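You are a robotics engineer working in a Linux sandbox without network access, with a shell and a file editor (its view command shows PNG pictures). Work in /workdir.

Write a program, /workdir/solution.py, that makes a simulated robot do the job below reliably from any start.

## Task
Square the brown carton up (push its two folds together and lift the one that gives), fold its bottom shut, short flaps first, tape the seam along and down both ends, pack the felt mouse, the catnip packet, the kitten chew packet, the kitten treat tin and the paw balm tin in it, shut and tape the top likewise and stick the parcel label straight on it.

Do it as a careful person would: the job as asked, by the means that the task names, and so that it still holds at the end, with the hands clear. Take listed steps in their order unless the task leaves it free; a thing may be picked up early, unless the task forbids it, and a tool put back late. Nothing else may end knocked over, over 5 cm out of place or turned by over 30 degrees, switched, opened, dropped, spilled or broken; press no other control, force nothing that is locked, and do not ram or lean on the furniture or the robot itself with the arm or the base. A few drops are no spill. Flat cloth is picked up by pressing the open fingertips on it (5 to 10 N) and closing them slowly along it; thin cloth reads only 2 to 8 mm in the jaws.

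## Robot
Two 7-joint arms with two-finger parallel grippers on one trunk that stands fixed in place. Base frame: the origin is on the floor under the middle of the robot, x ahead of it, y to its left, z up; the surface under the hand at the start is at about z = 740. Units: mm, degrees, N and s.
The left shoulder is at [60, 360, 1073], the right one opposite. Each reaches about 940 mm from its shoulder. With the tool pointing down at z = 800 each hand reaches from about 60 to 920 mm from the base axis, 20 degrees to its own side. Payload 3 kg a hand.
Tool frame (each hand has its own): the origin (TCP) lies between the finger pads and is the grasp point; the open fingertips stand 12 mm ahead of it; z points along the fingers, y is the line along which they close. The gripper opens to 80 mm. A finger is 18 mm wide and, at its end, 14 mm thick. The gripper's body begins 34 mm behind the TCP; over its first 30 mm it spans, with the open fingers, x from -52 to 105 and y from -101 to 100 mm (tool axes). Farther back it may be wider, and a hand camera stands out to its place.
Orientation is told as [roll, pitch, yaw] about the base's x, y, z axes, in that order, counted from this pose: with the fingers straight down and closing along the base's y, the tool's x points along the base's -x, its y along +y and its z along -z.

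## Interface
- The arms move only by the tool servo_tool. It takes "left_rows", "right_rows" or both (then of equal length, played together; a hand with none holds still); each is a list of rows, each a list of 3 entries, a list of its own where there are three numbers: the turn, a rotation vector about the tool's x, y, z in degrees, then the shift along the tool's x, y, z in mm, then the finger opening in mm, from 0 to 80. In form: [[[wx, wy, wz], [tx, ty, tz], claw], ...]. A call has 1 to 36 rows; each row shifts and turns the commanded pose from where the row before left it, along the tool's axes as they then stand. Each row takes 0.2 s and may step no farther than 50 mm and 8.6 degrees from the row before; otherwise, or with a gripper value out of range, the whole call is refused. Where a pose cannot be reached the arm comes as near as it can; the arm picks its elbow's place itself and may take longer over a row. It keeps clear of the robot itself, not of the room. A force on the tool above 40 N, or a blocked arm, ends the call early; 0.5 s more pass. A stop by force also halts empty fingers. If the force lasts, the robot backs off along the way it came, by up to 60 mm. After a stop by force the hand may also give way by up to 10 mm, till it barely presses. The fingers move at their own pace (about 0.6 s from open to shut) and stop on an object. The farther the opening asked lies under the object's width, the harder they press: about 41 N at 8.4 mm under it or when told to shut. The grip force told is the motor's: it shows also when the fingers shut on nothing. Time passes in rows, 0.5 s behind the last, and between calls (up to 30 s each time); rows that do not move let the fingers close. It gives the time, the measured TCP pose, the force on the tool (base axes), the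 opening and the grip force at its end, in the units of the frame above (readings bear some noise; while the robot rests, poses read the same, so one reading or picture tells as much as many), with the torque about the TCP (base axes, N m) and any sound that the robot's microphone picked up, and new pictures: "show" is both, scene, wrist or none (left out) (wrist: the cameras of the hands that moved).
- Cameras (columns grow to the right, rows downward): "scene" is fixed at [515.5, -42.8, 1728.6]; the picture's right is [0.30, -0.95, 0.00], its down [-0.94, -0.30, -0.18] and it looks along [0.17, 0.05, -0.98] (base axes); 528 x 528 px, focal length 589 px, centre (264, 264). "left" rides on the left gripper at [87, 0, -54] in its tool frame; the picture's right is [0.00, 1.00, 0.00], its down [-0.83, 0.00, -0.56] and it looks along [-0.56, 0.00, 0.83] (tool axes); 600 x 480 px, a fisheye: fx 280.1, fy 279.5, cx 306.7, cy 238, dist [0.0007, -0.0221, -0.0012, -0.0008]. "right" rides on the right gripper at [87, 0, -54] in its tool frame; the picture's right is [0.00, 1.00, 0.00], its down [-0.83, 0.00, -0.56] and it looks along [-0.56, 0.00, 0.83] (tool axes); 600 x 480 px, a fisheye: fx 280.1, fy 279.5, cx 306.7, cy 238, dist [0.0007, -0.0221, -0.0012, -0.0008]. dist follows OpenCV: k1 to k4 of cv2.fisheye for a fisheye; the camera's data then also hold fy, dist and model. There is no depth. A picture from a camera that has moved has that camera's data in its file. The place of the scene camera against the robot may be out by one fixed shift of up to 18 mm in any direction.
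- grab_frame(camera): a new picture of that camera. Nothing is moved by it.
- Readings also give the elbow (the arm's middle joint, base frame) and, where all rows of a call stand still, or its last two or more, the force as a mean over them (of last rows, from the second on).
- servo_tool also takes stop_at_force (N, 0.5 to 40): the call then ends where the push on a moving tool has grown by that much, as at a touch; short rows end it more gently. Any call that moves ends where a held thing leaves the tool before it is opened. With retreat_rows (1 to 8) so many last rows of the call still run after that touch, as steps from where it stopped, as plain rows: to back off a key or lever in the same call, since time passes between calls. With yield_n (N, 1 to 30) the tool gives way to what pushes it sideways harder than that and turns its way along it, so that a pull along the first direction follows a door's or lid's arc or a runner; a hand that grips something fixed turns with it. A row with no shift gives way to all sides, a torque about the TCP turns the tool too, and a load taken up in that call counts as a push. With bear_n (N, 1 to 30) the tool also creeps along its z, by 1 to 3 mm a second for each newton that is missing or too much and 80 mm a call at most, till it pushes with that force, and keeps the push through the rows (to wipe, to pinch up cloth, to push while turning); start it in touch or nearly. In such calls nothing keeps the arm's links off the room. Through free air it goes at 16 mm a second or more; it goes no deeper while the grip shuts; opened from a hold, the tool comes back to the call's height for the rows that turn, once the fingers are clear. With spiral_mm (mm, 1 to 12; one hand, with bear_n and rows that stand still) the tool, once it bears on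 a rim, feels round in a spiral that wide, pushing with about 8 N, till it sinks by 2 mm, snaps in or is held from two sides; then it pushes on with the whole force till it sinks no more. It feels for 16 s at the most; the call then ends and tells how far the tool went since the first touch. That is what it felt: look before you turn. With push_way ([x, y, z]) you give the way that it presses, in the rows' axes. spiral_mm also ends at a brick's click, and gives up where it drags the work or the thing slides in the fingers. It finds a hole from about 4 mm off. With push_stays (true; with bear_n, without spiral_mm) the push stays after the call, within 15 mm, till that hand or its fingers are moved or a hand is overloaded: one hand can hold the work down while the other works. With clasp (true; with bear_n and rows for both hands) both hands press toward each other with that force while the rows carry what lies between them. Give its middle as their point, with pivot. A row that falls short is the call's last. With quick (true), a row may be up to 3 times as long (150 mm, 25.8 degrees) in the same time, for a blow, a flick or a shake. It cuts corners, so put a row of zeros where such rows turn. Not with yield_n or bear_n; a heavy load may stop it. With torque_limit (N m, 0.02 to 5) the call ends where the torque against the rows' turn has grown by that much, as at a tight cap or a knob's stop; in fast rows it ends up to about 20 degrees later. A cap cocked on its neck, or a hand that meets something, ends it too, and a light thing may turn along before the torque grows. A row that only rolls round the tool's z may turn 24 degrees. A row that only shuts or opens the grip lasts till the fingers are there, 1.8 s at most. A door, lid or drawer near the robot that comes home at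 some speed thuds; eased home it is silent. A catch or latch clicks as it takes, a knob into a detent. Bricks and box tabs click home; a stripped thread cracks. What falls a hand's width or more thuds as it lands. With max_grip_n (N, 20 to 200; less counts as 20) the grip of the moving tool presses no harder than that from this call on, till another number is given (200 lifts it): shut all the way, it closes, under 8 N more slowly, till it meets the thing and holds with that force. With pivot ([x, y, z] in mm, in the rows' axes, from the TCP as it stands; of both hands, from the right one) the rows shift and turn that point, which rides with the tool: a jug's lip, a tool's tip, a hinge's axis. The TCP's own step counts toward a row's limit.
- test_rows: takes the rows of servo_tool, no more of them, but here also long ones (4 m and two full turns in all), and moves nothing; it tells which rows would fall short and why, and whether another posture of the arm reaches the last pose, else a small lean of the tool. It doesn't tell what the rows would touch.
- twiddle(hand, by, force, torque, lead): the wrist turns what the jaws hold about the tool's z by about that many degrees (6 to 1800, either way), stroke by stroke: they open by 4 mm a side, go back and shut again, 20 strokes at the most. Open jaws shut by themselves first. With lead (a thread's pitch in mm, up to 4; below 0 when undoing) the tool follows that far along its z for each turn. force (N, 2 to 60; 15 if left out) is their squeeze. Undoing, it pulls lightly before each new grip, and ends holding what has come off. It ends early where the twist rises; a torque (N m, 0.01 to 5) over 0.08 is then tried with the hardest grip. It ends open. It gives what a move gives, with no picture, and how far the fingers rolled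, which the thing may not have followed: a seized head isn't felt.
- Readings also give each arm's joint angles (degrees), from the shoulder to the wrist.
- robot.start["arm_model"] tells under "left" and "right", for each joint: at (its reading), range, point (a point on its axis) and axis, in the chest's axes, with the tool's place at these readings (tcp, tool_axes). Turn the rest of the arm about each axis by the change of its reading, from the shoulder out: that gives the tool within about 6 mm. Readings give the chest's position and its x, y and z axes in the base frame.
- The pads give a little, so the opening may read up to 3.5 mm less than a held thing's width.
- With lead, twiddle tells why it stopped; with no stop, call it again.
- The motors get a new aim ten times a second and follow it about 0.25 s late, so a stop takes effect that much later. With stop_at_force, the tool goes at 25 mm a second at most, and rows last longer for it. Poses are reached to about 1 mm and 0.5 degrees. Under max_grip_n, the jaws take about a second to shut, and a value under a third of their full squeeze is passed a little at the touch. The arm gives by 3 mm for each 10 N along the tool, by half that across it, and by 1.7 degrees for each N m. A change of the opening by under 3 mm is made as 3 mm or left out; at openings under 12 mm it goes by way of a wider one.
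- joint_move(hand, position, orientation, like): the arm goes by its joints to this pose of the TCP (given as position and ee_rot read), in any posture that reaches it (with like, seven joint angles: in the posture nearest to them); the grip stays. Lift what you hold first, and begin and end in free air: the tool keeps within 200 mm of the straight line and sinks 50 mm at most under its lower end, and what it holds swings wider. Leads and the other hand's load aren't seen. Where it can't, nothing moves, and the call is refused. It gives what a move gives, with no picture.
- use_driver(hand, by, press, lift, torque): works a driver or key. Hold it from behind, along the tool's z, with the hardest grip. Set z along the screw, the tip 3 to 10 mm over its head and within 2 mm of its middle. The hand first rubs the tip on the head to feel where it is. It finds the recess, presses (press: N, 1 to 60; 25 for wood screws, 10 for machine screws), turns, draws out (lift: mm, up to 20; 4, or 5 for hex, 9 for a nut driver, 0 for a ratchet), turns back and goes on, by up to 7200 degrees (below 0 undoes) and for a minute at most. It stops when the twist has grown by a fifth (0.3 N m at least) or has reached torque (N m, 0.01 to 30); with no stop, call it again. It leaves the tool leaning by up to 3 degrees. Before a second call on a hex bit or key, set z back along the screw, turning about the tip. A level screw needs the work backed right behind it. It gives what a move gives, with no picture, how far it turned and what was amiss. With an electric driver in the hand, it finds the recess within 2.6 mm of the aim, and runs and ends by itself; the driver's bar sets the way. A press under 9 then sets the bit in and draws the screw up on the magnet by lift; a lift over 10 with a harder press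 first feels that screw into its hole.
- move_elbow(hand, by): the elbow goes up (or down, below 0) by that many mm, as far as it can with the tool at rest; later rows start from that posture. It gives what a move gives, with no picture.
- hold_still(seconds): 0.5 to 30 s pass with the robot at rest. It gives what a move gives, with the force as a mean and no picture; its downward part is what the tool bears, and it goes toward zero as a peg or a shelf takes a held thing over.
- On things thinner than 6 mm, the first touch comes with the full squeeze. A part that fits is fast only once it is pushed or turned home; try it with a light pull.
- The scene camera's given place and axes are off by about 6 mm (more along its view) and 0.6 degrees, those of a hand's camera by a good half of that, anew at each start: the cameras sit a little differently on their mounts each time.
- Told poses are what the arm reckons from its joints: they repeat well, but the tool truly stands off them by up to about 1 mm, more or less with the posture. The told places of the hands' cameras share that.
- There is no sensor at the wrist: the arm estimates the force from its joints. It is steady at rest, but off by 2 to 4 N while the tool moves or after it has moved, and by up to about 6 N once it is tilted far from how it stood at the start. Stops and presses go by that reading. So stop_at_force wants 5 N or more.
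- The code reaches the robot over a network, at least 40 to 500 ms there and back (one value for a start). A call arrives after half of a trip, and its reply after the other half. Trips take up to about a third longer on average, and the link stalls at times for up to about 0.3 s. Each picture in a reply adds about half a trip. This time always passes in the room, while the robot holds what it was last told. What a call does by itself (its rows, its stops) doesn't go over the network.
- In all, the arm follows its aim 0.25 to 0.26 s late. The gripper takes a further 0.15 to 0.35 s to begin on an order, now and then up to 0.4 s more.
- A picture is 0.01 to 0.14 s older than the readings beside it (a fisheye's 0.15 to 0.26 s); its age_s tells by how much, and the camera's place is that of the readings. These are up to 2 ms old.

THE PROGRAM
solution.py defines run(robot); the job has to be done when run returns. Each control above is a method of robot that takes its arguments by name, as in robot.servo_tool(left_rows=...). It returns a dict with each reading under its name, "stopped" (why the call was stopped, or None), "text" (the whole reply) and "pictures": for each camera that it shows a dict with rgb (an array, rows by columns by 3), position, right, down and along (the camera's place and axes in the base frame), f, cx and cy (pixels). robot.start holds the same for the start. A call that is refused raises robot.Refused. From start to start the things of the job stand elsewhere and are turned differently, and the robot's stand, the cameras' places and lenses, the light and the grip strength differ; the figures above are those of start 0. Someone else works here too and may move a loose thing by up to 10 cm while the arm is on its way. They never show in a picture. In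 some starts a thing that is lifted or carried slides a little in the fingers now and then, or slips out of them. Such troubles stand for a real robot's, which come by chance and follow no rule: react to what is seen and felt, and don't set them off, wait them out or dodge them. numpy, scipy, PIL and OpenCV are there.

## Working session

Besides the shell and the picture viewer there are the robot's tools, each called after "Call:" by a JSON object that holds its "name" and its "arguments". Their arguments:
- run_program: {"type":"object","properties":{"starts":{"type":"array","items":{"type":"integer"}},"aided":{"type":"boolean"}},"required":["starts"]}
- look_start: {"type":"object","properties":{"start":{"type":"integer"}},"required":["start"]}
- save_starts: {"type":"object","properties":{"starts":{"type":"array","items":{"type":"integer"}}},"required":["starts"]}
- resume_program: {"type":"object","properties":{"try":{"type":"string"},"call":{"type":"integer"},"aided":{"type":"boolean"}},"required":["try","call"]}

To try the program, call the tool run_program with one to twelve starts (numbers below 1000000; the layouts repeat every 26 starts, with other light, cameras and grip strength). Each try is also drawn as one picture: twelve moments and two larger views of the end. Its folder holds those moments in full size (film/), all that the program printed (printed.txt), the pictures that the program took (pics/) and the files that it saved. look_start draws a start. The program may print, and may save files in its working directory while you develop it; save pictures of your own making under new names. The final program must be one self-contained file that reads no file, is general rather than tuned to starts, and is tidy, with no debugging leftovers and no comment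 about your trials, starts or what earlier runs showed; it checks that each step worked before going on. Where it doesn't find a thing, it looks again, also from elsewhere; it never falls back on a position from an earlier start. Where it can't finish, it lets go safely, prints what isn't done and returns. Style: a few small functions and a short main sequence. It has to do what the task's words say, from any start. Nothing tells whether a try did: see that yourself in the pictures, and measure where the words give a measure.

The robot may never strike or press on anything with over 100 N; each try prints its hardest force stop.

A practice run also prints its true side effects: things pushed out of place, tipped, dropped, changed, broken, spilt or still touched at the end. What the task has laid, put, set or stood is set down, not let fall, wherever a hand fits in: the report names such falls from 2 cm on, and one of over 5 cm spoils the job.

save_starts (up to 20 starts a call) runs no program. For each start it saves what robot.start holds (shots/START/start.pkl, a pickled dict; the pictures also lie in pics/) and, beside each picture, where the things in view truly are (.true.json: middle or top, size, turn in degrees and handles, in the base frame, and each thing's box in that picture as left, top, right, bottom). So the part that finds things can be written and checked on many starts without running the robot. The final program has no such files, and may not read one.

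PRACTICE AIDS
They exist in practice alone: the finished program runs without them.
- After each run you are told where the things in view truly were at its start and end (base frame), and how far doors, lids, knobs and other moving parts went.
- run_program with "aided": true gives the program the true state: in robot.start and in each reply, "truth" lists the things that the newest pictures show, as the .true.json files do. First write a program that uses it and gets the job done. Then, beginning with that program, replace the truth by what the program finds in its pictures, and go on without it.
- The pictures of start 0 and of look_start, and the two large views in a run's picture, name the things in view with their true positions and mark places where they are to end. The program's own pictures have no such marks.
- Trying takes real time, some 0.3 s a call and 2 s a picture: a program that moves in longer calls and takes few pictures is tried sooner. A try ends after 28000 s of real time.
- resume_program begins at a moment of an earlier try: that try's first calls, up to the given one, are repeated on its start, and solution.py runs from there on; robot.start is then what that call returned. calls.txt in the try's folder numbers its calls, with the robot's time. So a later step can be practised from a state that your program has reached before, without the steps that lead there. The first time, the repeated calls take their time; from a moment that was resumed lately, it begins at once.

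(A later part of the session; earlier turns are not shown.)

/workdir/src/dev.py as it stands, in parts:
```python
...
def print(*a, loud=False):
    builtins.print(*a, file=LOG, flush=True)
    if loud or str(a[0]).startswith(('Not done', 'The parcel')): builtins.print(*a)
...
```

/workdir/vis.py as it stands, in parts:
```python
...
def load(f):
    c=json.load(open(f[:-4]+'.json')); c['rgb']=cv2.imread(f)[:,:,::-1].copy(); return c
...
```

View /workdir/v/a.png

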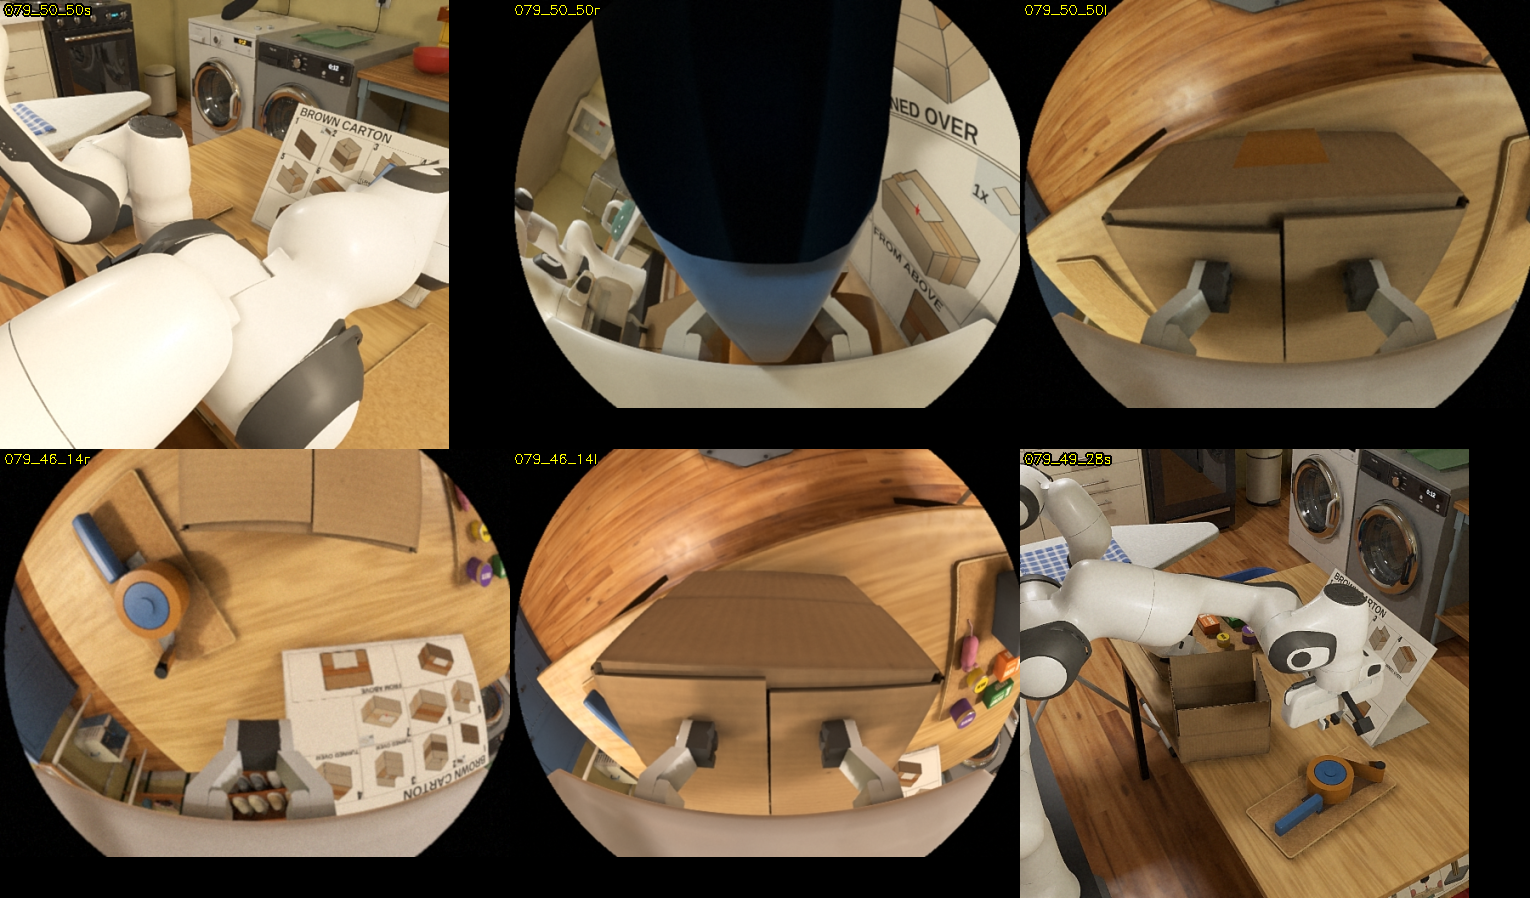

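```bash
cd /workdir; python3 - <<'E'
import pickle,glob,json
L=pickle.load(open('layouts.pkl','rb'))
print({s:L[s]['carton leaflet']['centre'][:2]+[L[s]['carton leaflet']['yaw']] for s in L if 'carton leaflet' in L[s]})
import collections
o={}
for f in glob.glob('shots/*/pics/*.true.json'):
    for e in (lambda j: j if isinstance(j,list) else j.get('things',[]))(json.load(open(f))):
        if 'leaflet' in e['name']: o[int(f.split('/')[1])%26]=e['centre'][:2]+[e['yaw']]
print(sorted(o.items()))
E
ls shots | tr '\n' ' '
```

```text
{}
[]
0 1 10 104 11 12 13 130 14 15 156 16 17 18 182 19 2 20 208 21 22 23 234 24 25 26 260 286 3 312 4 5 52 6 7 78 8 9 
```

```bash
cd /workdir && wc -l src/*.py && cat b.sh
```

```text
  189 src/a_base.py
  196 src/b_eyes.py
  386 src/c_carton.py
  131 src/d_tape.py
   60 src/dev.py
  200 src/e_pack.py
   88 src/f_label.py
   77 src/z_main.py
 1327 total
cat src/a_base.py src/dev.py $(ls src/[b-y]_*.py) ${1:-src/z_main.py} > solution.py; python3 -c "import ast;ast.parse(open('solution.py').read())"
```

```bash
cd /workdir && cat src/a_base.py src/dev.py src/b_eyes.py
```

```text
from collections import namedtuple
from contextlib import suppress
from functools import partial
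from types import SimpleNamespace

import cv2
import numpy as np
from scipy.ndimage import gaussian_filter1d
from scipy.spatial.transform import Rotation

# Poses are 4x4 matrices; lengths are in mm, angles in degrees.
X, Y, Z = np.eye(3)
HANDS = ('left', 'right')
TABLE = 740.0


class Trouble(Exception):
    """A step did not work."""


def sin(a):
    return np.sin(np.radians(a))


def cos(a):
    return np.cos(np.radians(a))


def unit(v):
    return np.asarray(v, float) / np.linalg.norm(v)


def frame(point=(0, 0, 0), axes=np.eye(3)):
    pose = np.eye(4)
    pose[:3, :3], pose[:3, 3] = axes, point
    return pose


def shift(x=0.0, y=0.0, z=0.0):
    return frame((x, y, z))


def turn(axis, angle):
    return frame(axes=Rotation.from_rotvec(unit(axis) * angle, degrees=True).as_matrix())


def level(x, y, z, yaw):
    return shift(x, y, z) @ turn(Z, yaw)


def heading(pose):
    return np.degrees(np.arctan2(pose[1, 0], pose[0, 0]))


def apply(pose, points):
    return np.asarray(points, float) @ pose[:3, :3].T + pose[:3, 3]


def inverse(pose):
    return np.linalg.inv(pose)


def along(base, x=0.0, y=0.0, z=0.0):
    """A shift along the axes of `base`."""
    return frame(base[:3, :3] @ (x, y, z))


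def swing(pose):
    return Rotation.from_matrix(pose[:3, :3]).as_rotvec(degrees=True)


def between(a, b, part):
    turned = Rotation.from_rotvec(swing(inverse(a) @ b) * part, degrees=True).as_matrix()
    return frame(a[:3, 3] + (b[:3, 3] - a[:3, 3]) * part, a[:3, :3] @ turned)


def hand(point, pointing=-Z, camera=-X, touch=(0, 0, 0)):
    """The tool pose that puts the tool's own point `touch` at `point`."""
    z = unit(pointing)
    x = unit(camera - z * (z @ camera))
    return frame(point, np.column_stack([x, np.cross(z, x), z])) @ frame(-np.array(touch, float))


TIP, BACK_EDGE = (0, 0, 12), (-9, 0, 12)
DOWN = hand((0, 0, 0))


class Arms:
    """Moves the hands along poses and keeps the newest readings."""

    def __init__(self, robot):
        self.robot, self.last = robot, dict(robot.start)
        self.claw = {h: min(80.0, self.last[h + '_width']) for h in HANDS}
        self.aim = {h: self.pose(h) for h in HANDS}
        self.camera_offset = {h: np.zeros(3) for h in HANDS}
        self.heard = ''

    def pose(self, h):
        axes = Rotation.from_euler('xyz', self.last[h + '_ee_rot'], degrees=True).as_matrix()
        return frame(self.last[h + '_position'], axes) @ DOWN

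    def force(self, h):
        return np.array(self.last[h + '_wrist_force'])

    def width(self, h):
        return self.last[h + '_width']

    def holds(self, h):
        return self.width(h) > self.claw[h] + 1.5

    def call(self, control, **arguments):
        try:
            reply = getattr(self.robot, control)(**arguments)
        except self.robot.Refused as why:
            raise Trouble('the robot refused a move: %s' % why)
        self.last.update(reply)
        self.heard += ''.join(line for line in reply['text'].split('\n') if line.startswith('heard'))
        note(self, reply)  # DEV
        return reply

    def move(self, step=45, angle=8, feel=None, grip=None, **ways):
        """Lead each named hand through its list of poses, or of (pose, opening), in step with the other.

        With `feel` the move ends at a touch of that force, and True tells so."""
        ways = {h: way if isinstance(way, list) else [way] for h, way in ways.items()}
        track = {h: [(self.aim[h], self.claw[h])] for h in ways}
        for i in range(max(map(len, ways.values()))):
            goal = {h: way[min(i, len(way) - 1)] for h, way in ways.items()}
            goal = {h: g if isinstance(g, tuple) else (g, track[h][-1][1]) for h, g in goal.items()}
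            gaps = [inverse(track[h][-1][0]) @ goal[h][0] for h in ways]
            count = int(max(max(np.linalg.norm(g[:3, 3]) / step, np.linalg.norm(swing(g)) / angle) for g in gaps) - 1e-6) + 1
            for h in ways:
                start = track[h][-1][0]
                track[h] += [(between(start, goal[h][0], (k + 1) / count), goal[h][1]) for k in range(count)]
        options = {name: value for name, value in (('stop_at_force', feel), ('max_grip_n', grip)) if value}
        for first in range(0, len(track[next(iter(ways))]) - 1, 36):
            for h in ways:
                part = track[h][first:first + 37]
                gaps = [inverse(a[0]) @ b[0] for a, b in zip(part, part[1:])]
                options[h + '_rows'] = [[swing(g).tolist(), g[:3, 3].tolist(), float(p[1])] for g, p in zip(gaps, part[1:])]
                self.aim[h], self.claw[h] = part[-1]
            reply = self.call('servo_tool', **options)
            if reply['stopped'] or 'short by' in reply['text']:
                self.aim.update({h: self.pose(h) for h in ways})
                if feel and reply['stopped']:
                    return True
                raise Trouble(reply['stopped'] or 'a pose was out of reach')
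        return False

    def go(self, step=45, **ways):
        """Move through free air; there the readings tell where the hands are really aimed."""
        self.move(step, **ways)
        for h in ways:
            self.aim[h] = frame(self.pose(h)[:3, 3], between(self.aim[h], self.pose(h), 0.5)[:3, :3])

    def travel(self, h, pose, opening=None, step=45):
        """Go to a pose with the fingers downward, turning the way round that the wrist allows."""
        stop = -55 if h == 'left' else 55
        old, new = [(heading(p) - stop) % 360 + stop for p in (self.aim[h], pose)]
        half = level(*(self.aim[h] + pose)[:3, 3] / 2, (old + new) / 2) @ turn(X, 180)
        way = [half, pose] if abs(new - old) > 150 else [pose]
        self.go(step, **{h: [(p, self.claw[h] if opening is None else opening) for p in way]})

    def nudge(self, step=45, **offsets):
        self.move(step, **{h: frame(offset) @ self.aim[h] for h, offset in offsets.items()})

    def touch(self, h, reach, press=0.0):
        """Sink slowly by `reach` at the most, till the hand meets something, and then by `press` more."""
        if not self.move(1.5, feel=5, **{h: shift(z=-reach) @ self.aim[h]}):
            raise Trouble('the hand met nothing where it should have')
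        if press:
            self.nudge(2, **{h: -press * Z})

    def jaws(self, h, opening, grip=None):
        """Open or shut a hand, wait for the fingers to come to rest and tell how far apart they are."""
        for _ in range(5):
            before = self.width(h)
            self.move(grip=grip, **{h: (self.aim[h], opening)})
            if abs(self.width(h) - before) < 0.5 or abs(self.width(h) - opening) < 0.7:
                break
        return self.width(h)

    def jump(self, h, pose, posture):
        """Go through free air by the joints, into the posture nearest to the given one."""
        angles = Rotation.from_matrix((pose @ DOWN)[:3, :3]).as_euler('xyz', degrees=True)
        self.call('joint_move', hand=h, position=pose[:3, 3].tolist(), orientation=angles.tolist(), like=list(posture))
        self.aim[h] = self.pose(h)


import pickle, warnings, sys, traceback, builtins
warnings.simplefilter('ignore')
np.set_printoptions(precision=1, suppress=True, linewidth=200)
COUNT = [0]; SAVED = [0]; QUALITY = [0]; FITS = []; SEEN = {'truth': {}, 'pics': {}, 'poses': {}}
LOG = open('log.txt', 'w')
def print(*a, loud=False):
    builtins.print(*a, file=LOG, flush=True)
    if loud or str(a[0]).startswith(('Not done', 'The parcel')): builtins.print(*a)
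def note(a, rep):
    COUNT[0] += 1
    if rep.get('pictures'):
        SEEN['truth'].update({e['name']: e for e in rep.get('truth', [])})
        for h, p in rep['pictures'].items(): SEEN['pics'][h] = dict(p, rgb=cv2.imencode('.png', p['rgb'])[1]); SEEN['poses'][h] = a.pose(h) if h in HANDS else None
    for l in rep.get('text', '').split('\n'):
        if l.strip() and not l.startswith(('clock', 'left_', 'right_', 'chest', 'stops so far', 'left joints', 'right joints', 'hardest press', 'heard: rip', 'taken')) and '.png' not in l and 'as much as was asked' not in l: print('   #%d NOTE' % COUNT[0], l[:200])
def show(a, tag='', hs=HANDS, q=False):
    print(tag, '#%d t=%.0f' % (COUNT[0], a.last['clock']), *['%s%s F%s w%.0f%s' % (h[0], a.pose(h)[:3, 3], a.force(h), a.width(h), ' q%s' % np.round(a.last[h + '_joint angles']).astype(int) if q else '') for h in hs])
def tbox(T):
    c = T['brown carton']; yaw = (c['yaw'] + 90) % 180 - 90; F = level(*c['centre'], yaw)
    W = {k.split()[2]: apply(inverse(F), e['centre']) for k, e in T.items() if k.endswith('wall')}
    if 'back' in W: sk = np.degrees(np.arcsin(W['back'][0] / 170))
    elif W: w = next(iter(W.values())); sk = np.degrees(np.arcsin((w[0] - np.sign(w[0]) * 111.8) / 85))
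    else: sk = 0
    return np.array([*apply(F, (85 * sin(sk), 85 * cos(sk) + 1.8, 0))[:2], yaw, sk])
def tflaps(T):
    return ' '.join('%s%d' % (''.join(w[0] for w in k.split()[2:4]), e['now']) for k, e in sorted(T.items()) if k.endswith('flap') and 'now' in e)
def report(a, name, found):
    T = SEEN['truth']; SAVED[0] += 1; err = ''
    if hasattr(found, 'top'): found = found.top
    if found is not None and np.ndim(found) == 2: found = np.array(spot(found))
    try:
        if name == 'carton': err = '%s %s' % (found[:4] - tbox(T), tflaps(T))
        elif name == 'lying carton': c = T['brown carton']; err = found[:3] - (*c['centre'][:2], c['yaw'] + 90)
        elif name == 'carton on its end': err = left_flap_tip(on_end_wall(*found), found[3], found[2])[:3, 3] + 43.3 * X - T['brown carton back top flap']['centre']
        elif name == 'tape gun': g = T['blue tape gun']; err = (level(*found[:2], 0, found[2]) @ shift(-141.5, 50.5))[:2, 3] - g['centre'][:2]
        elif name.startswith('label'): err = found[:2] - T['parcel label']['centre'][:2]
        elif name in T: err = found[:2] - T[name]['centre'][:2]
    except Exception: pass
    print('SEE %d #%d t=%.0f %s %s q%.2f err %s' % (SAVED[0], COUNT[0], a.last['clock'], name, found, QUALITY[0], err), *(sorted(FITS, key=lambda f: -f[4])[:2] if name.endswith(('tin', 'packet')) else ()), 'tilt %d' % T[name]['tilt'] if T.get(name, {}).get('tilt') else ''); FITS.clear()
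    pickle.dump(dict(SEEN, tag=name, found=found, offset=a.camera_offset, width={h: a.width(h) for h in HANDS}), open('v%03d_%s.pkl' % (SAVED[0], name.split()[-1]), 'wb'))
    LAST[0] = T; QUALITY[0] = 0
    for k in SEEN: SEEN[k] = {}
LAST = [{}]
def packed(a, box):
    print('   packed', *['%s%s y%d t%d' % (g.name.split()[-2], apply(inverse(box), LAST[0][g.name]['centre']).round(), LAST[0][g.name]['yaw'], LAST[0][g.name].get('tilt', 0)) for g in GOODS if g.name in LAST[0] and LAST[0][g.name]['centre'][1] < 50])
def fail(a, why):
    print('FAILED #%d t=%.0f' % (COUNT[0], a.last['clock']), str(why)[:90], '|', ' < '.join('%s:%d' % (f.name, f.lineno) for f in traceback.extract_tb(why.__traceback__)[:0:-1]), loud=True)
    show(a, 'end', q=True)
    for cam in HANDS + ('scene',): a.call('grab_frame', camera=cam)
    report(a, 'failed', None)
def peek(a, tag, cams=('scene',)):
    for c in cams: a.call('grab_frame', camera=c)
    T = SEEN['truth']
    if 'brown carton' not in T: return report(a, tag, None)
    box = tbox(T); L = T.get('parcel label')
    print('peek', tag, box, L and (apply(inverse(level(*box[:2], 834.3, box[2])), L['centre']), L['yaw'] - box[2] + 90, L.get('tilt')), *['%s F%s w%.1f' % (h[0], a.force(h), a.width(h)) for h in HANDS], loud=True)
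    report(a, tag, None)
def checkpoint(a, work, name):
    state = {k: tuple(v) if isinstance(v, tuple) else v for k, v in vars(work).items()}
    pickle.dump((name, state, a.camera_offset, a.claw), open('ck%d.pkl' % COUNT[0], 'wb')); print('STEP #%d t=%.0f %s' % (COUNT[0], a.last['clock'], name))
# Seeing. A model is a function of a few numbers that gives a thing's edges and the blocks that may hide them.
# A block is a frame with half sizes.
def grid(*sides):
    return np.stack(np.meshgrid(*sides, indexing='ij'), -1).reshape(-1, len(sides))


CORNERS = grid((-1, 1), (-1, 1), (-1, 1))
BLOCK_EDGES = np.array([(a, b) for a in CORNERS for b in CORNERS if (b - a).sum() == np.abs(b - a).sum() == 2])


def solid(*blocks):
    return np.vstack([apply(middle, BLOCK_EDGES * half) for middle, half in blocks]), blocks


def ring(middle, radius):
    points = apply(middle, [(radius * cos(a), radius * sin(a), 0) for a in range(0, 361, 20)])
    return np.stack([points[:-1], points[1:]], 1)


def gap(points, blocks):
    """How near the points come to any of the blocks; below 0 they are inside one."""
    outside = [np.abs(apply(inverse(middle), points)) - half for middle, half in blocks]
    return min((np.linalg.norm(np.maximum(out, 0), axis=1) + np.minimum(out.max(1), 0)).min() for out in outside)


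def hand_outline(pose, opening):
    out = opening / 2 + 14
    return apply(pose, np.vstack([grid((-9, 9), (-out, -out + 14, out - 14, out), (12, -10)), grid((-9, 9), (-out - 10, out + 10), (-20,)),
                                  grid((-31, 0, 31), np.linspace(-102, 102, 13), (-34, -60, -90)), grid((-60, 74, 108), (-15, 15), (-41, -75)),
                                  grid((-50, 0, 50), (-50, 0, 50), (-113, -160, -210))]))


class View:
    """A picture of a hand's fisheye camera, which sits `offset` from its told place (tool axes)."""

    def __init__(self, picture, tool, offset=np.zeros(3)):
        self.lens, self.tool = picture, tool
        u, _, v = np.linalg.svd([picture['right'], picture['down'], picture['along']])
        self.axes, self.place = u @ v, picture['position'] + tool[:3, :3] @ offset
        self.tone = cv2.GaussianBlur(np.log(np.ascontiguousarray(picture['rgb'], np.float32) + 10), (0, 0), 0.7)

    def project(self, points):
        x, y, z = np.moveaxis((points - self.place) @ self.axes.T, -1, 0)
        radius = np.hypot(x, y) + 1e-9
        angle = np.minimum(np.arctan2(radius, z), 1.6)
        scale = angle * np.polyval([*self.lens['dist'][::-1], 1], angle ** 2) / radius
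        return np.stack([self.lens['cx'] + self.lens['f'] * x * scale, self.lens['cy'] + self.lens['fy'] * y * scale], -1)

    def sees(self, points, blocks=()):
        pixels = self.project(points)
        seen = (np.linalg.norm(pixels - (self.lens['cx'], self.lens['cy']), axis=-1) < 285) & (4 < pixels[..., 1]) & (pixels[..., 1] < 405)
        for middle, half in blocks:
            eye = apply(inverse(middle), self.place)
            way = apply(inverse(middle), points) - eye + 1e-9
            near, far = np.sort([(side * (np.array(half) - 0.1) - eye) / way for side in (-1, 1)], axis=0)
            seen &= ~((near.max(-1) < far.min(-1)) & (near.max(-1) < 1))
        return seen

    def pale(self, points):
        """Whether the points look much paler than the picture as a whole."""
        return np.median(sample(self.tone, self.project(points))[:, 2]) > np.median(self.tone[100:400, 150:450, 2]) + 0.4

    def patches(self, hues, strength, z):
        """The patches of a colour at a height over the table, largest first: x, y, direction, length and width.

        The colour's range of hues and its least strength count from what most of the table looks like."""
        points = grid(range(440, 920, 2), range(-640, 520, 2), (z,)).reshape(240, -1, 3)
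        tone, seen = sample(self.tone, self.project(points)), self.sees(points)
        tints = tone[..., 0] - tone[..., 1] + 1j * (tone[..., 2] - tone[..., 1])
        tints -= np.median(tints[seen].real) + 1j * np.median(tints[seen].imag)
        hue = np.angle(tints, deg=True) % 360
        mask = np.uint8((hues[0] < hue) & (hue < hues[1]) & (np.abs(tints) > strength) & seen)
        for step, size in ((cv2.MORPH_CLOSE, 9), (cv2.MORPH_OPEN, 7)):
            mask = cv2.morphologyEx(mask, step, cv2.getStructuringElement(cv2.MORPH_ELLIPSE, (size, size)))
        found = []
        for outline in sorted(cv2.findContours(mask, cv2.RETR_EXTERNAL, cv2.CHAIN_APPROX_NONE)[0], key=cv2.contourArea, reverse=True):
            (column, row), (across, down), angle = cv2.minAreaRect(outline)
            found.append((440 + 2 * row, 2 * column - 640, 90 * (across > down) - angle, 2 * max(across, down), 2 * min(across, down)))
        return found


def sample(image, pixels):
    rows = pixels.astype(np.float32).reshape(len(pixels), -1, 2)
    return cv2.remap(image, rows, None, cv2.INTER_LINEAR, borderMode=cv2.BORDER_REPLICATE).reshape(*pixels.shape[:-1], 3)


def edge_profiles(views, model, numbers, spread, reach=60):
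    """For each visible piece of the model's edges: how strong an edge the picture has at each distance beside it,
    and by how many pixels the piece moves for a change of each number by its spread."""
    edges, blocks = model(*numbers)
    counts = np.round(np.linalg.norm(edges[:, 1] - edges[:, 0], axis=1) / 15 + 0.15).astype(int)
    which = np.repeat(range(len(edges)), counts)
    parts = (np.concatenate([np.arange(n) for n in counts])[:, None] + np.linspace(0.1, 0.9, 5)) / counts[which, None]

    def pieces(edges):
        return edges[which, :1] + parts[..., None] * (edges[which, 1:] - edges[which, :1])

    points, moved = pieces(edges), np.array([pieces(model(*numbers + step)[0])[:, 2] for step in np.diag(spread) / 20])
    profiles, slopes = [np.zeros((0, 2 * reach + 1))], [np.zeros((0, len(numbers)))]
    for view in views:
        pixels = view.project(points)
        run = pixels[:, -1] - pixels[:, 0]
        length = np.linalg.norm(run, axis=1)
        seen = view.sees(points[:, 2], blocks) & (length > 4)
        if seen.any():
            normal = run[seen, ::-1] * (1, -1) / length[seen, None]
            strips = sample(view.tone, pixels[seen, :, None] + np.arange(-reach - 1, reach + 2)[:, None] * normal[:, None, None]).mean(1)
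            contrast = np.linalg.norm(strips[:, 2:] - strips[:, :-2], axis=2)
            profiles.append(contrast / (contrast + 0.12))
            slopes.append(20 * np.einsum('kpi,pi->pk', view.project(moved[:, seen]) - pixels[seen, 2], normal))
    return np.vstack(profiles), np.vstack(slopes)


def fit(views, model, guess, spread, scales=(1, 0.5, 0.25, 0.1)):
    """The numbers near `guess` at which the model's edges lie best on those in the pictures, and how well they do."""
    numbers, spread, chance = np.array(guess, float), np.array(spread, float), np.random.default_rng(0)
    fewest = max(4, len(model(*numbers)[0]) / 3)
    for scale in scales:
        profiles, slopes = edge_profiles(views, model, numbers, spread)
        if len(profiles) < fewest:
            return numbers, 0.0
        rows, reach = np.arange(len(profiles)) * profiles.shape[1], profiles.shape[1] // 2
        profiles -= gaussian_filter1d(profiles, 6)
        middle, width = np.zeros(len(numbers)), np.full(len(numbers), float(scale))
        for _ in range(8):
            soft = gaussian_filter1d(profiles, np.clip(np.median(np.linalg.norm(slopes * width, axis=1)) / 4, 0.5, 2.5))
            steps = middle + width * chance.normal(size=(1000, len(numbers)))
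            places = np.clip(np.rint(steps @ slopes.T).astype(int), -reach, reach) + reach + rows
            scores = soft.take(places).mean(1) - 0.002 * (((numbers - guess) / spread + steps) ** 2).sum(1)
            best = steps[np.argsort(-scores)[:30]]
            middle, width = best.mean(0), 0.2 * width + 0.9 * best.std(0)
        numbers = numbers + middle * spread
    return numbers, scores.max()


def best_fit(views, model, guesses, spread):
    rough = max((fit(views, model, guess, spread, (1, 0.4)) for guess in guesses), key=lambda found: found[1])
    return fit(views, model, rough[0], np.array(spread) / 3)


def around(guess, offsets):
    return guess + np.pad(offsets, ((0, 0), (0, len(guess) - 3)))


def locate(views, model, guesses, spread, sure):
    """Fit a model whose first numbers are x, y and yaw; unless it surely is near a guess, search all round."""
    def search(offsets, spread):
        return best_fit(views, model, np.vstack([around(guess, offsets) for guess in guesses]), spread)

    found = search(np.vstack([CORNERS[[0, 3, 5, 6]], [0, 0, 0]]) * spread[:3], spread)
    if found[1] < sure:
        steps = range(-90, 91, 45)
        wide = search(grid(steps, steps, (-16, 0, 16)), (20, 20, 7, *spread[3:]))
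        print('   wide search', found, wide)  # DEV
        found = max(found, wide, key=lambda found: found[1])
    QUALITY[0] = found[1]  # DEV
    return found[0] if found[1] > 0.7 * sure else None


def look(arms, h):
    return View(arms.call('grab_frame', camera=h)['pictures'][h], arms.pose(h), arms.camera_offset[h])


def find(arms, name, finder, free, busy=()):
    """What `finder` makes of the hands' views; if it finds nothing, the free hands look again from elsewhere."""
    home = {h: arms.aim[h] for h in free}
    for offset in ((0, 0, 0), (-30, 0, 40), (30, 0, 70)):
        if any(offset):
            arms.go(**{h: frame(offset) @ home[h] for h in free})
        found = finder([look(arms, h) for h in free + busy])
        report(arms, name, found)  # DEV
        if found is not None:
            if any(offset):
                arms.go(**home)
            return found
    raise Trouble('the %s cannot be found' % name)


def home_in(thing, hover, see, place=lambda thing: thing):
    """Hover at a thing until a look from there finds it unmoved."""
    for _ in range(4):
        hover(thing)
        before, thing = thing, see()
        if np.linalg.norm((place(thing) - place(before))[:3, 3]) < 12:
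            return thing
    raise Trouble('a thing does not stay where it is')


def calibrate(arms, h):
    """Tell where a camera really sits from where it sees the dark pads of its open jaws."""
    corners = [(9, 40.5, 8.6), (9, 49, 8.6), (9, 49, 1.5), (9, 49, -5.6), (0.5, 49, -5.6), (-7, 49, -5.6)]
    edges = np.array([np.array(pair) * (1, side, 1) for pair in zip(corners, corners[1:]) for side in (1, -1)])
    picture = arms.call('grab_frame', camera=h)['pictures'][h]
    return best_fit([View(picture, arms.pose(h))], lambda *offset: (apply(arms.pose(h), edges - offset), ()), 4 * CORNERS, (4, 4, 4))
```

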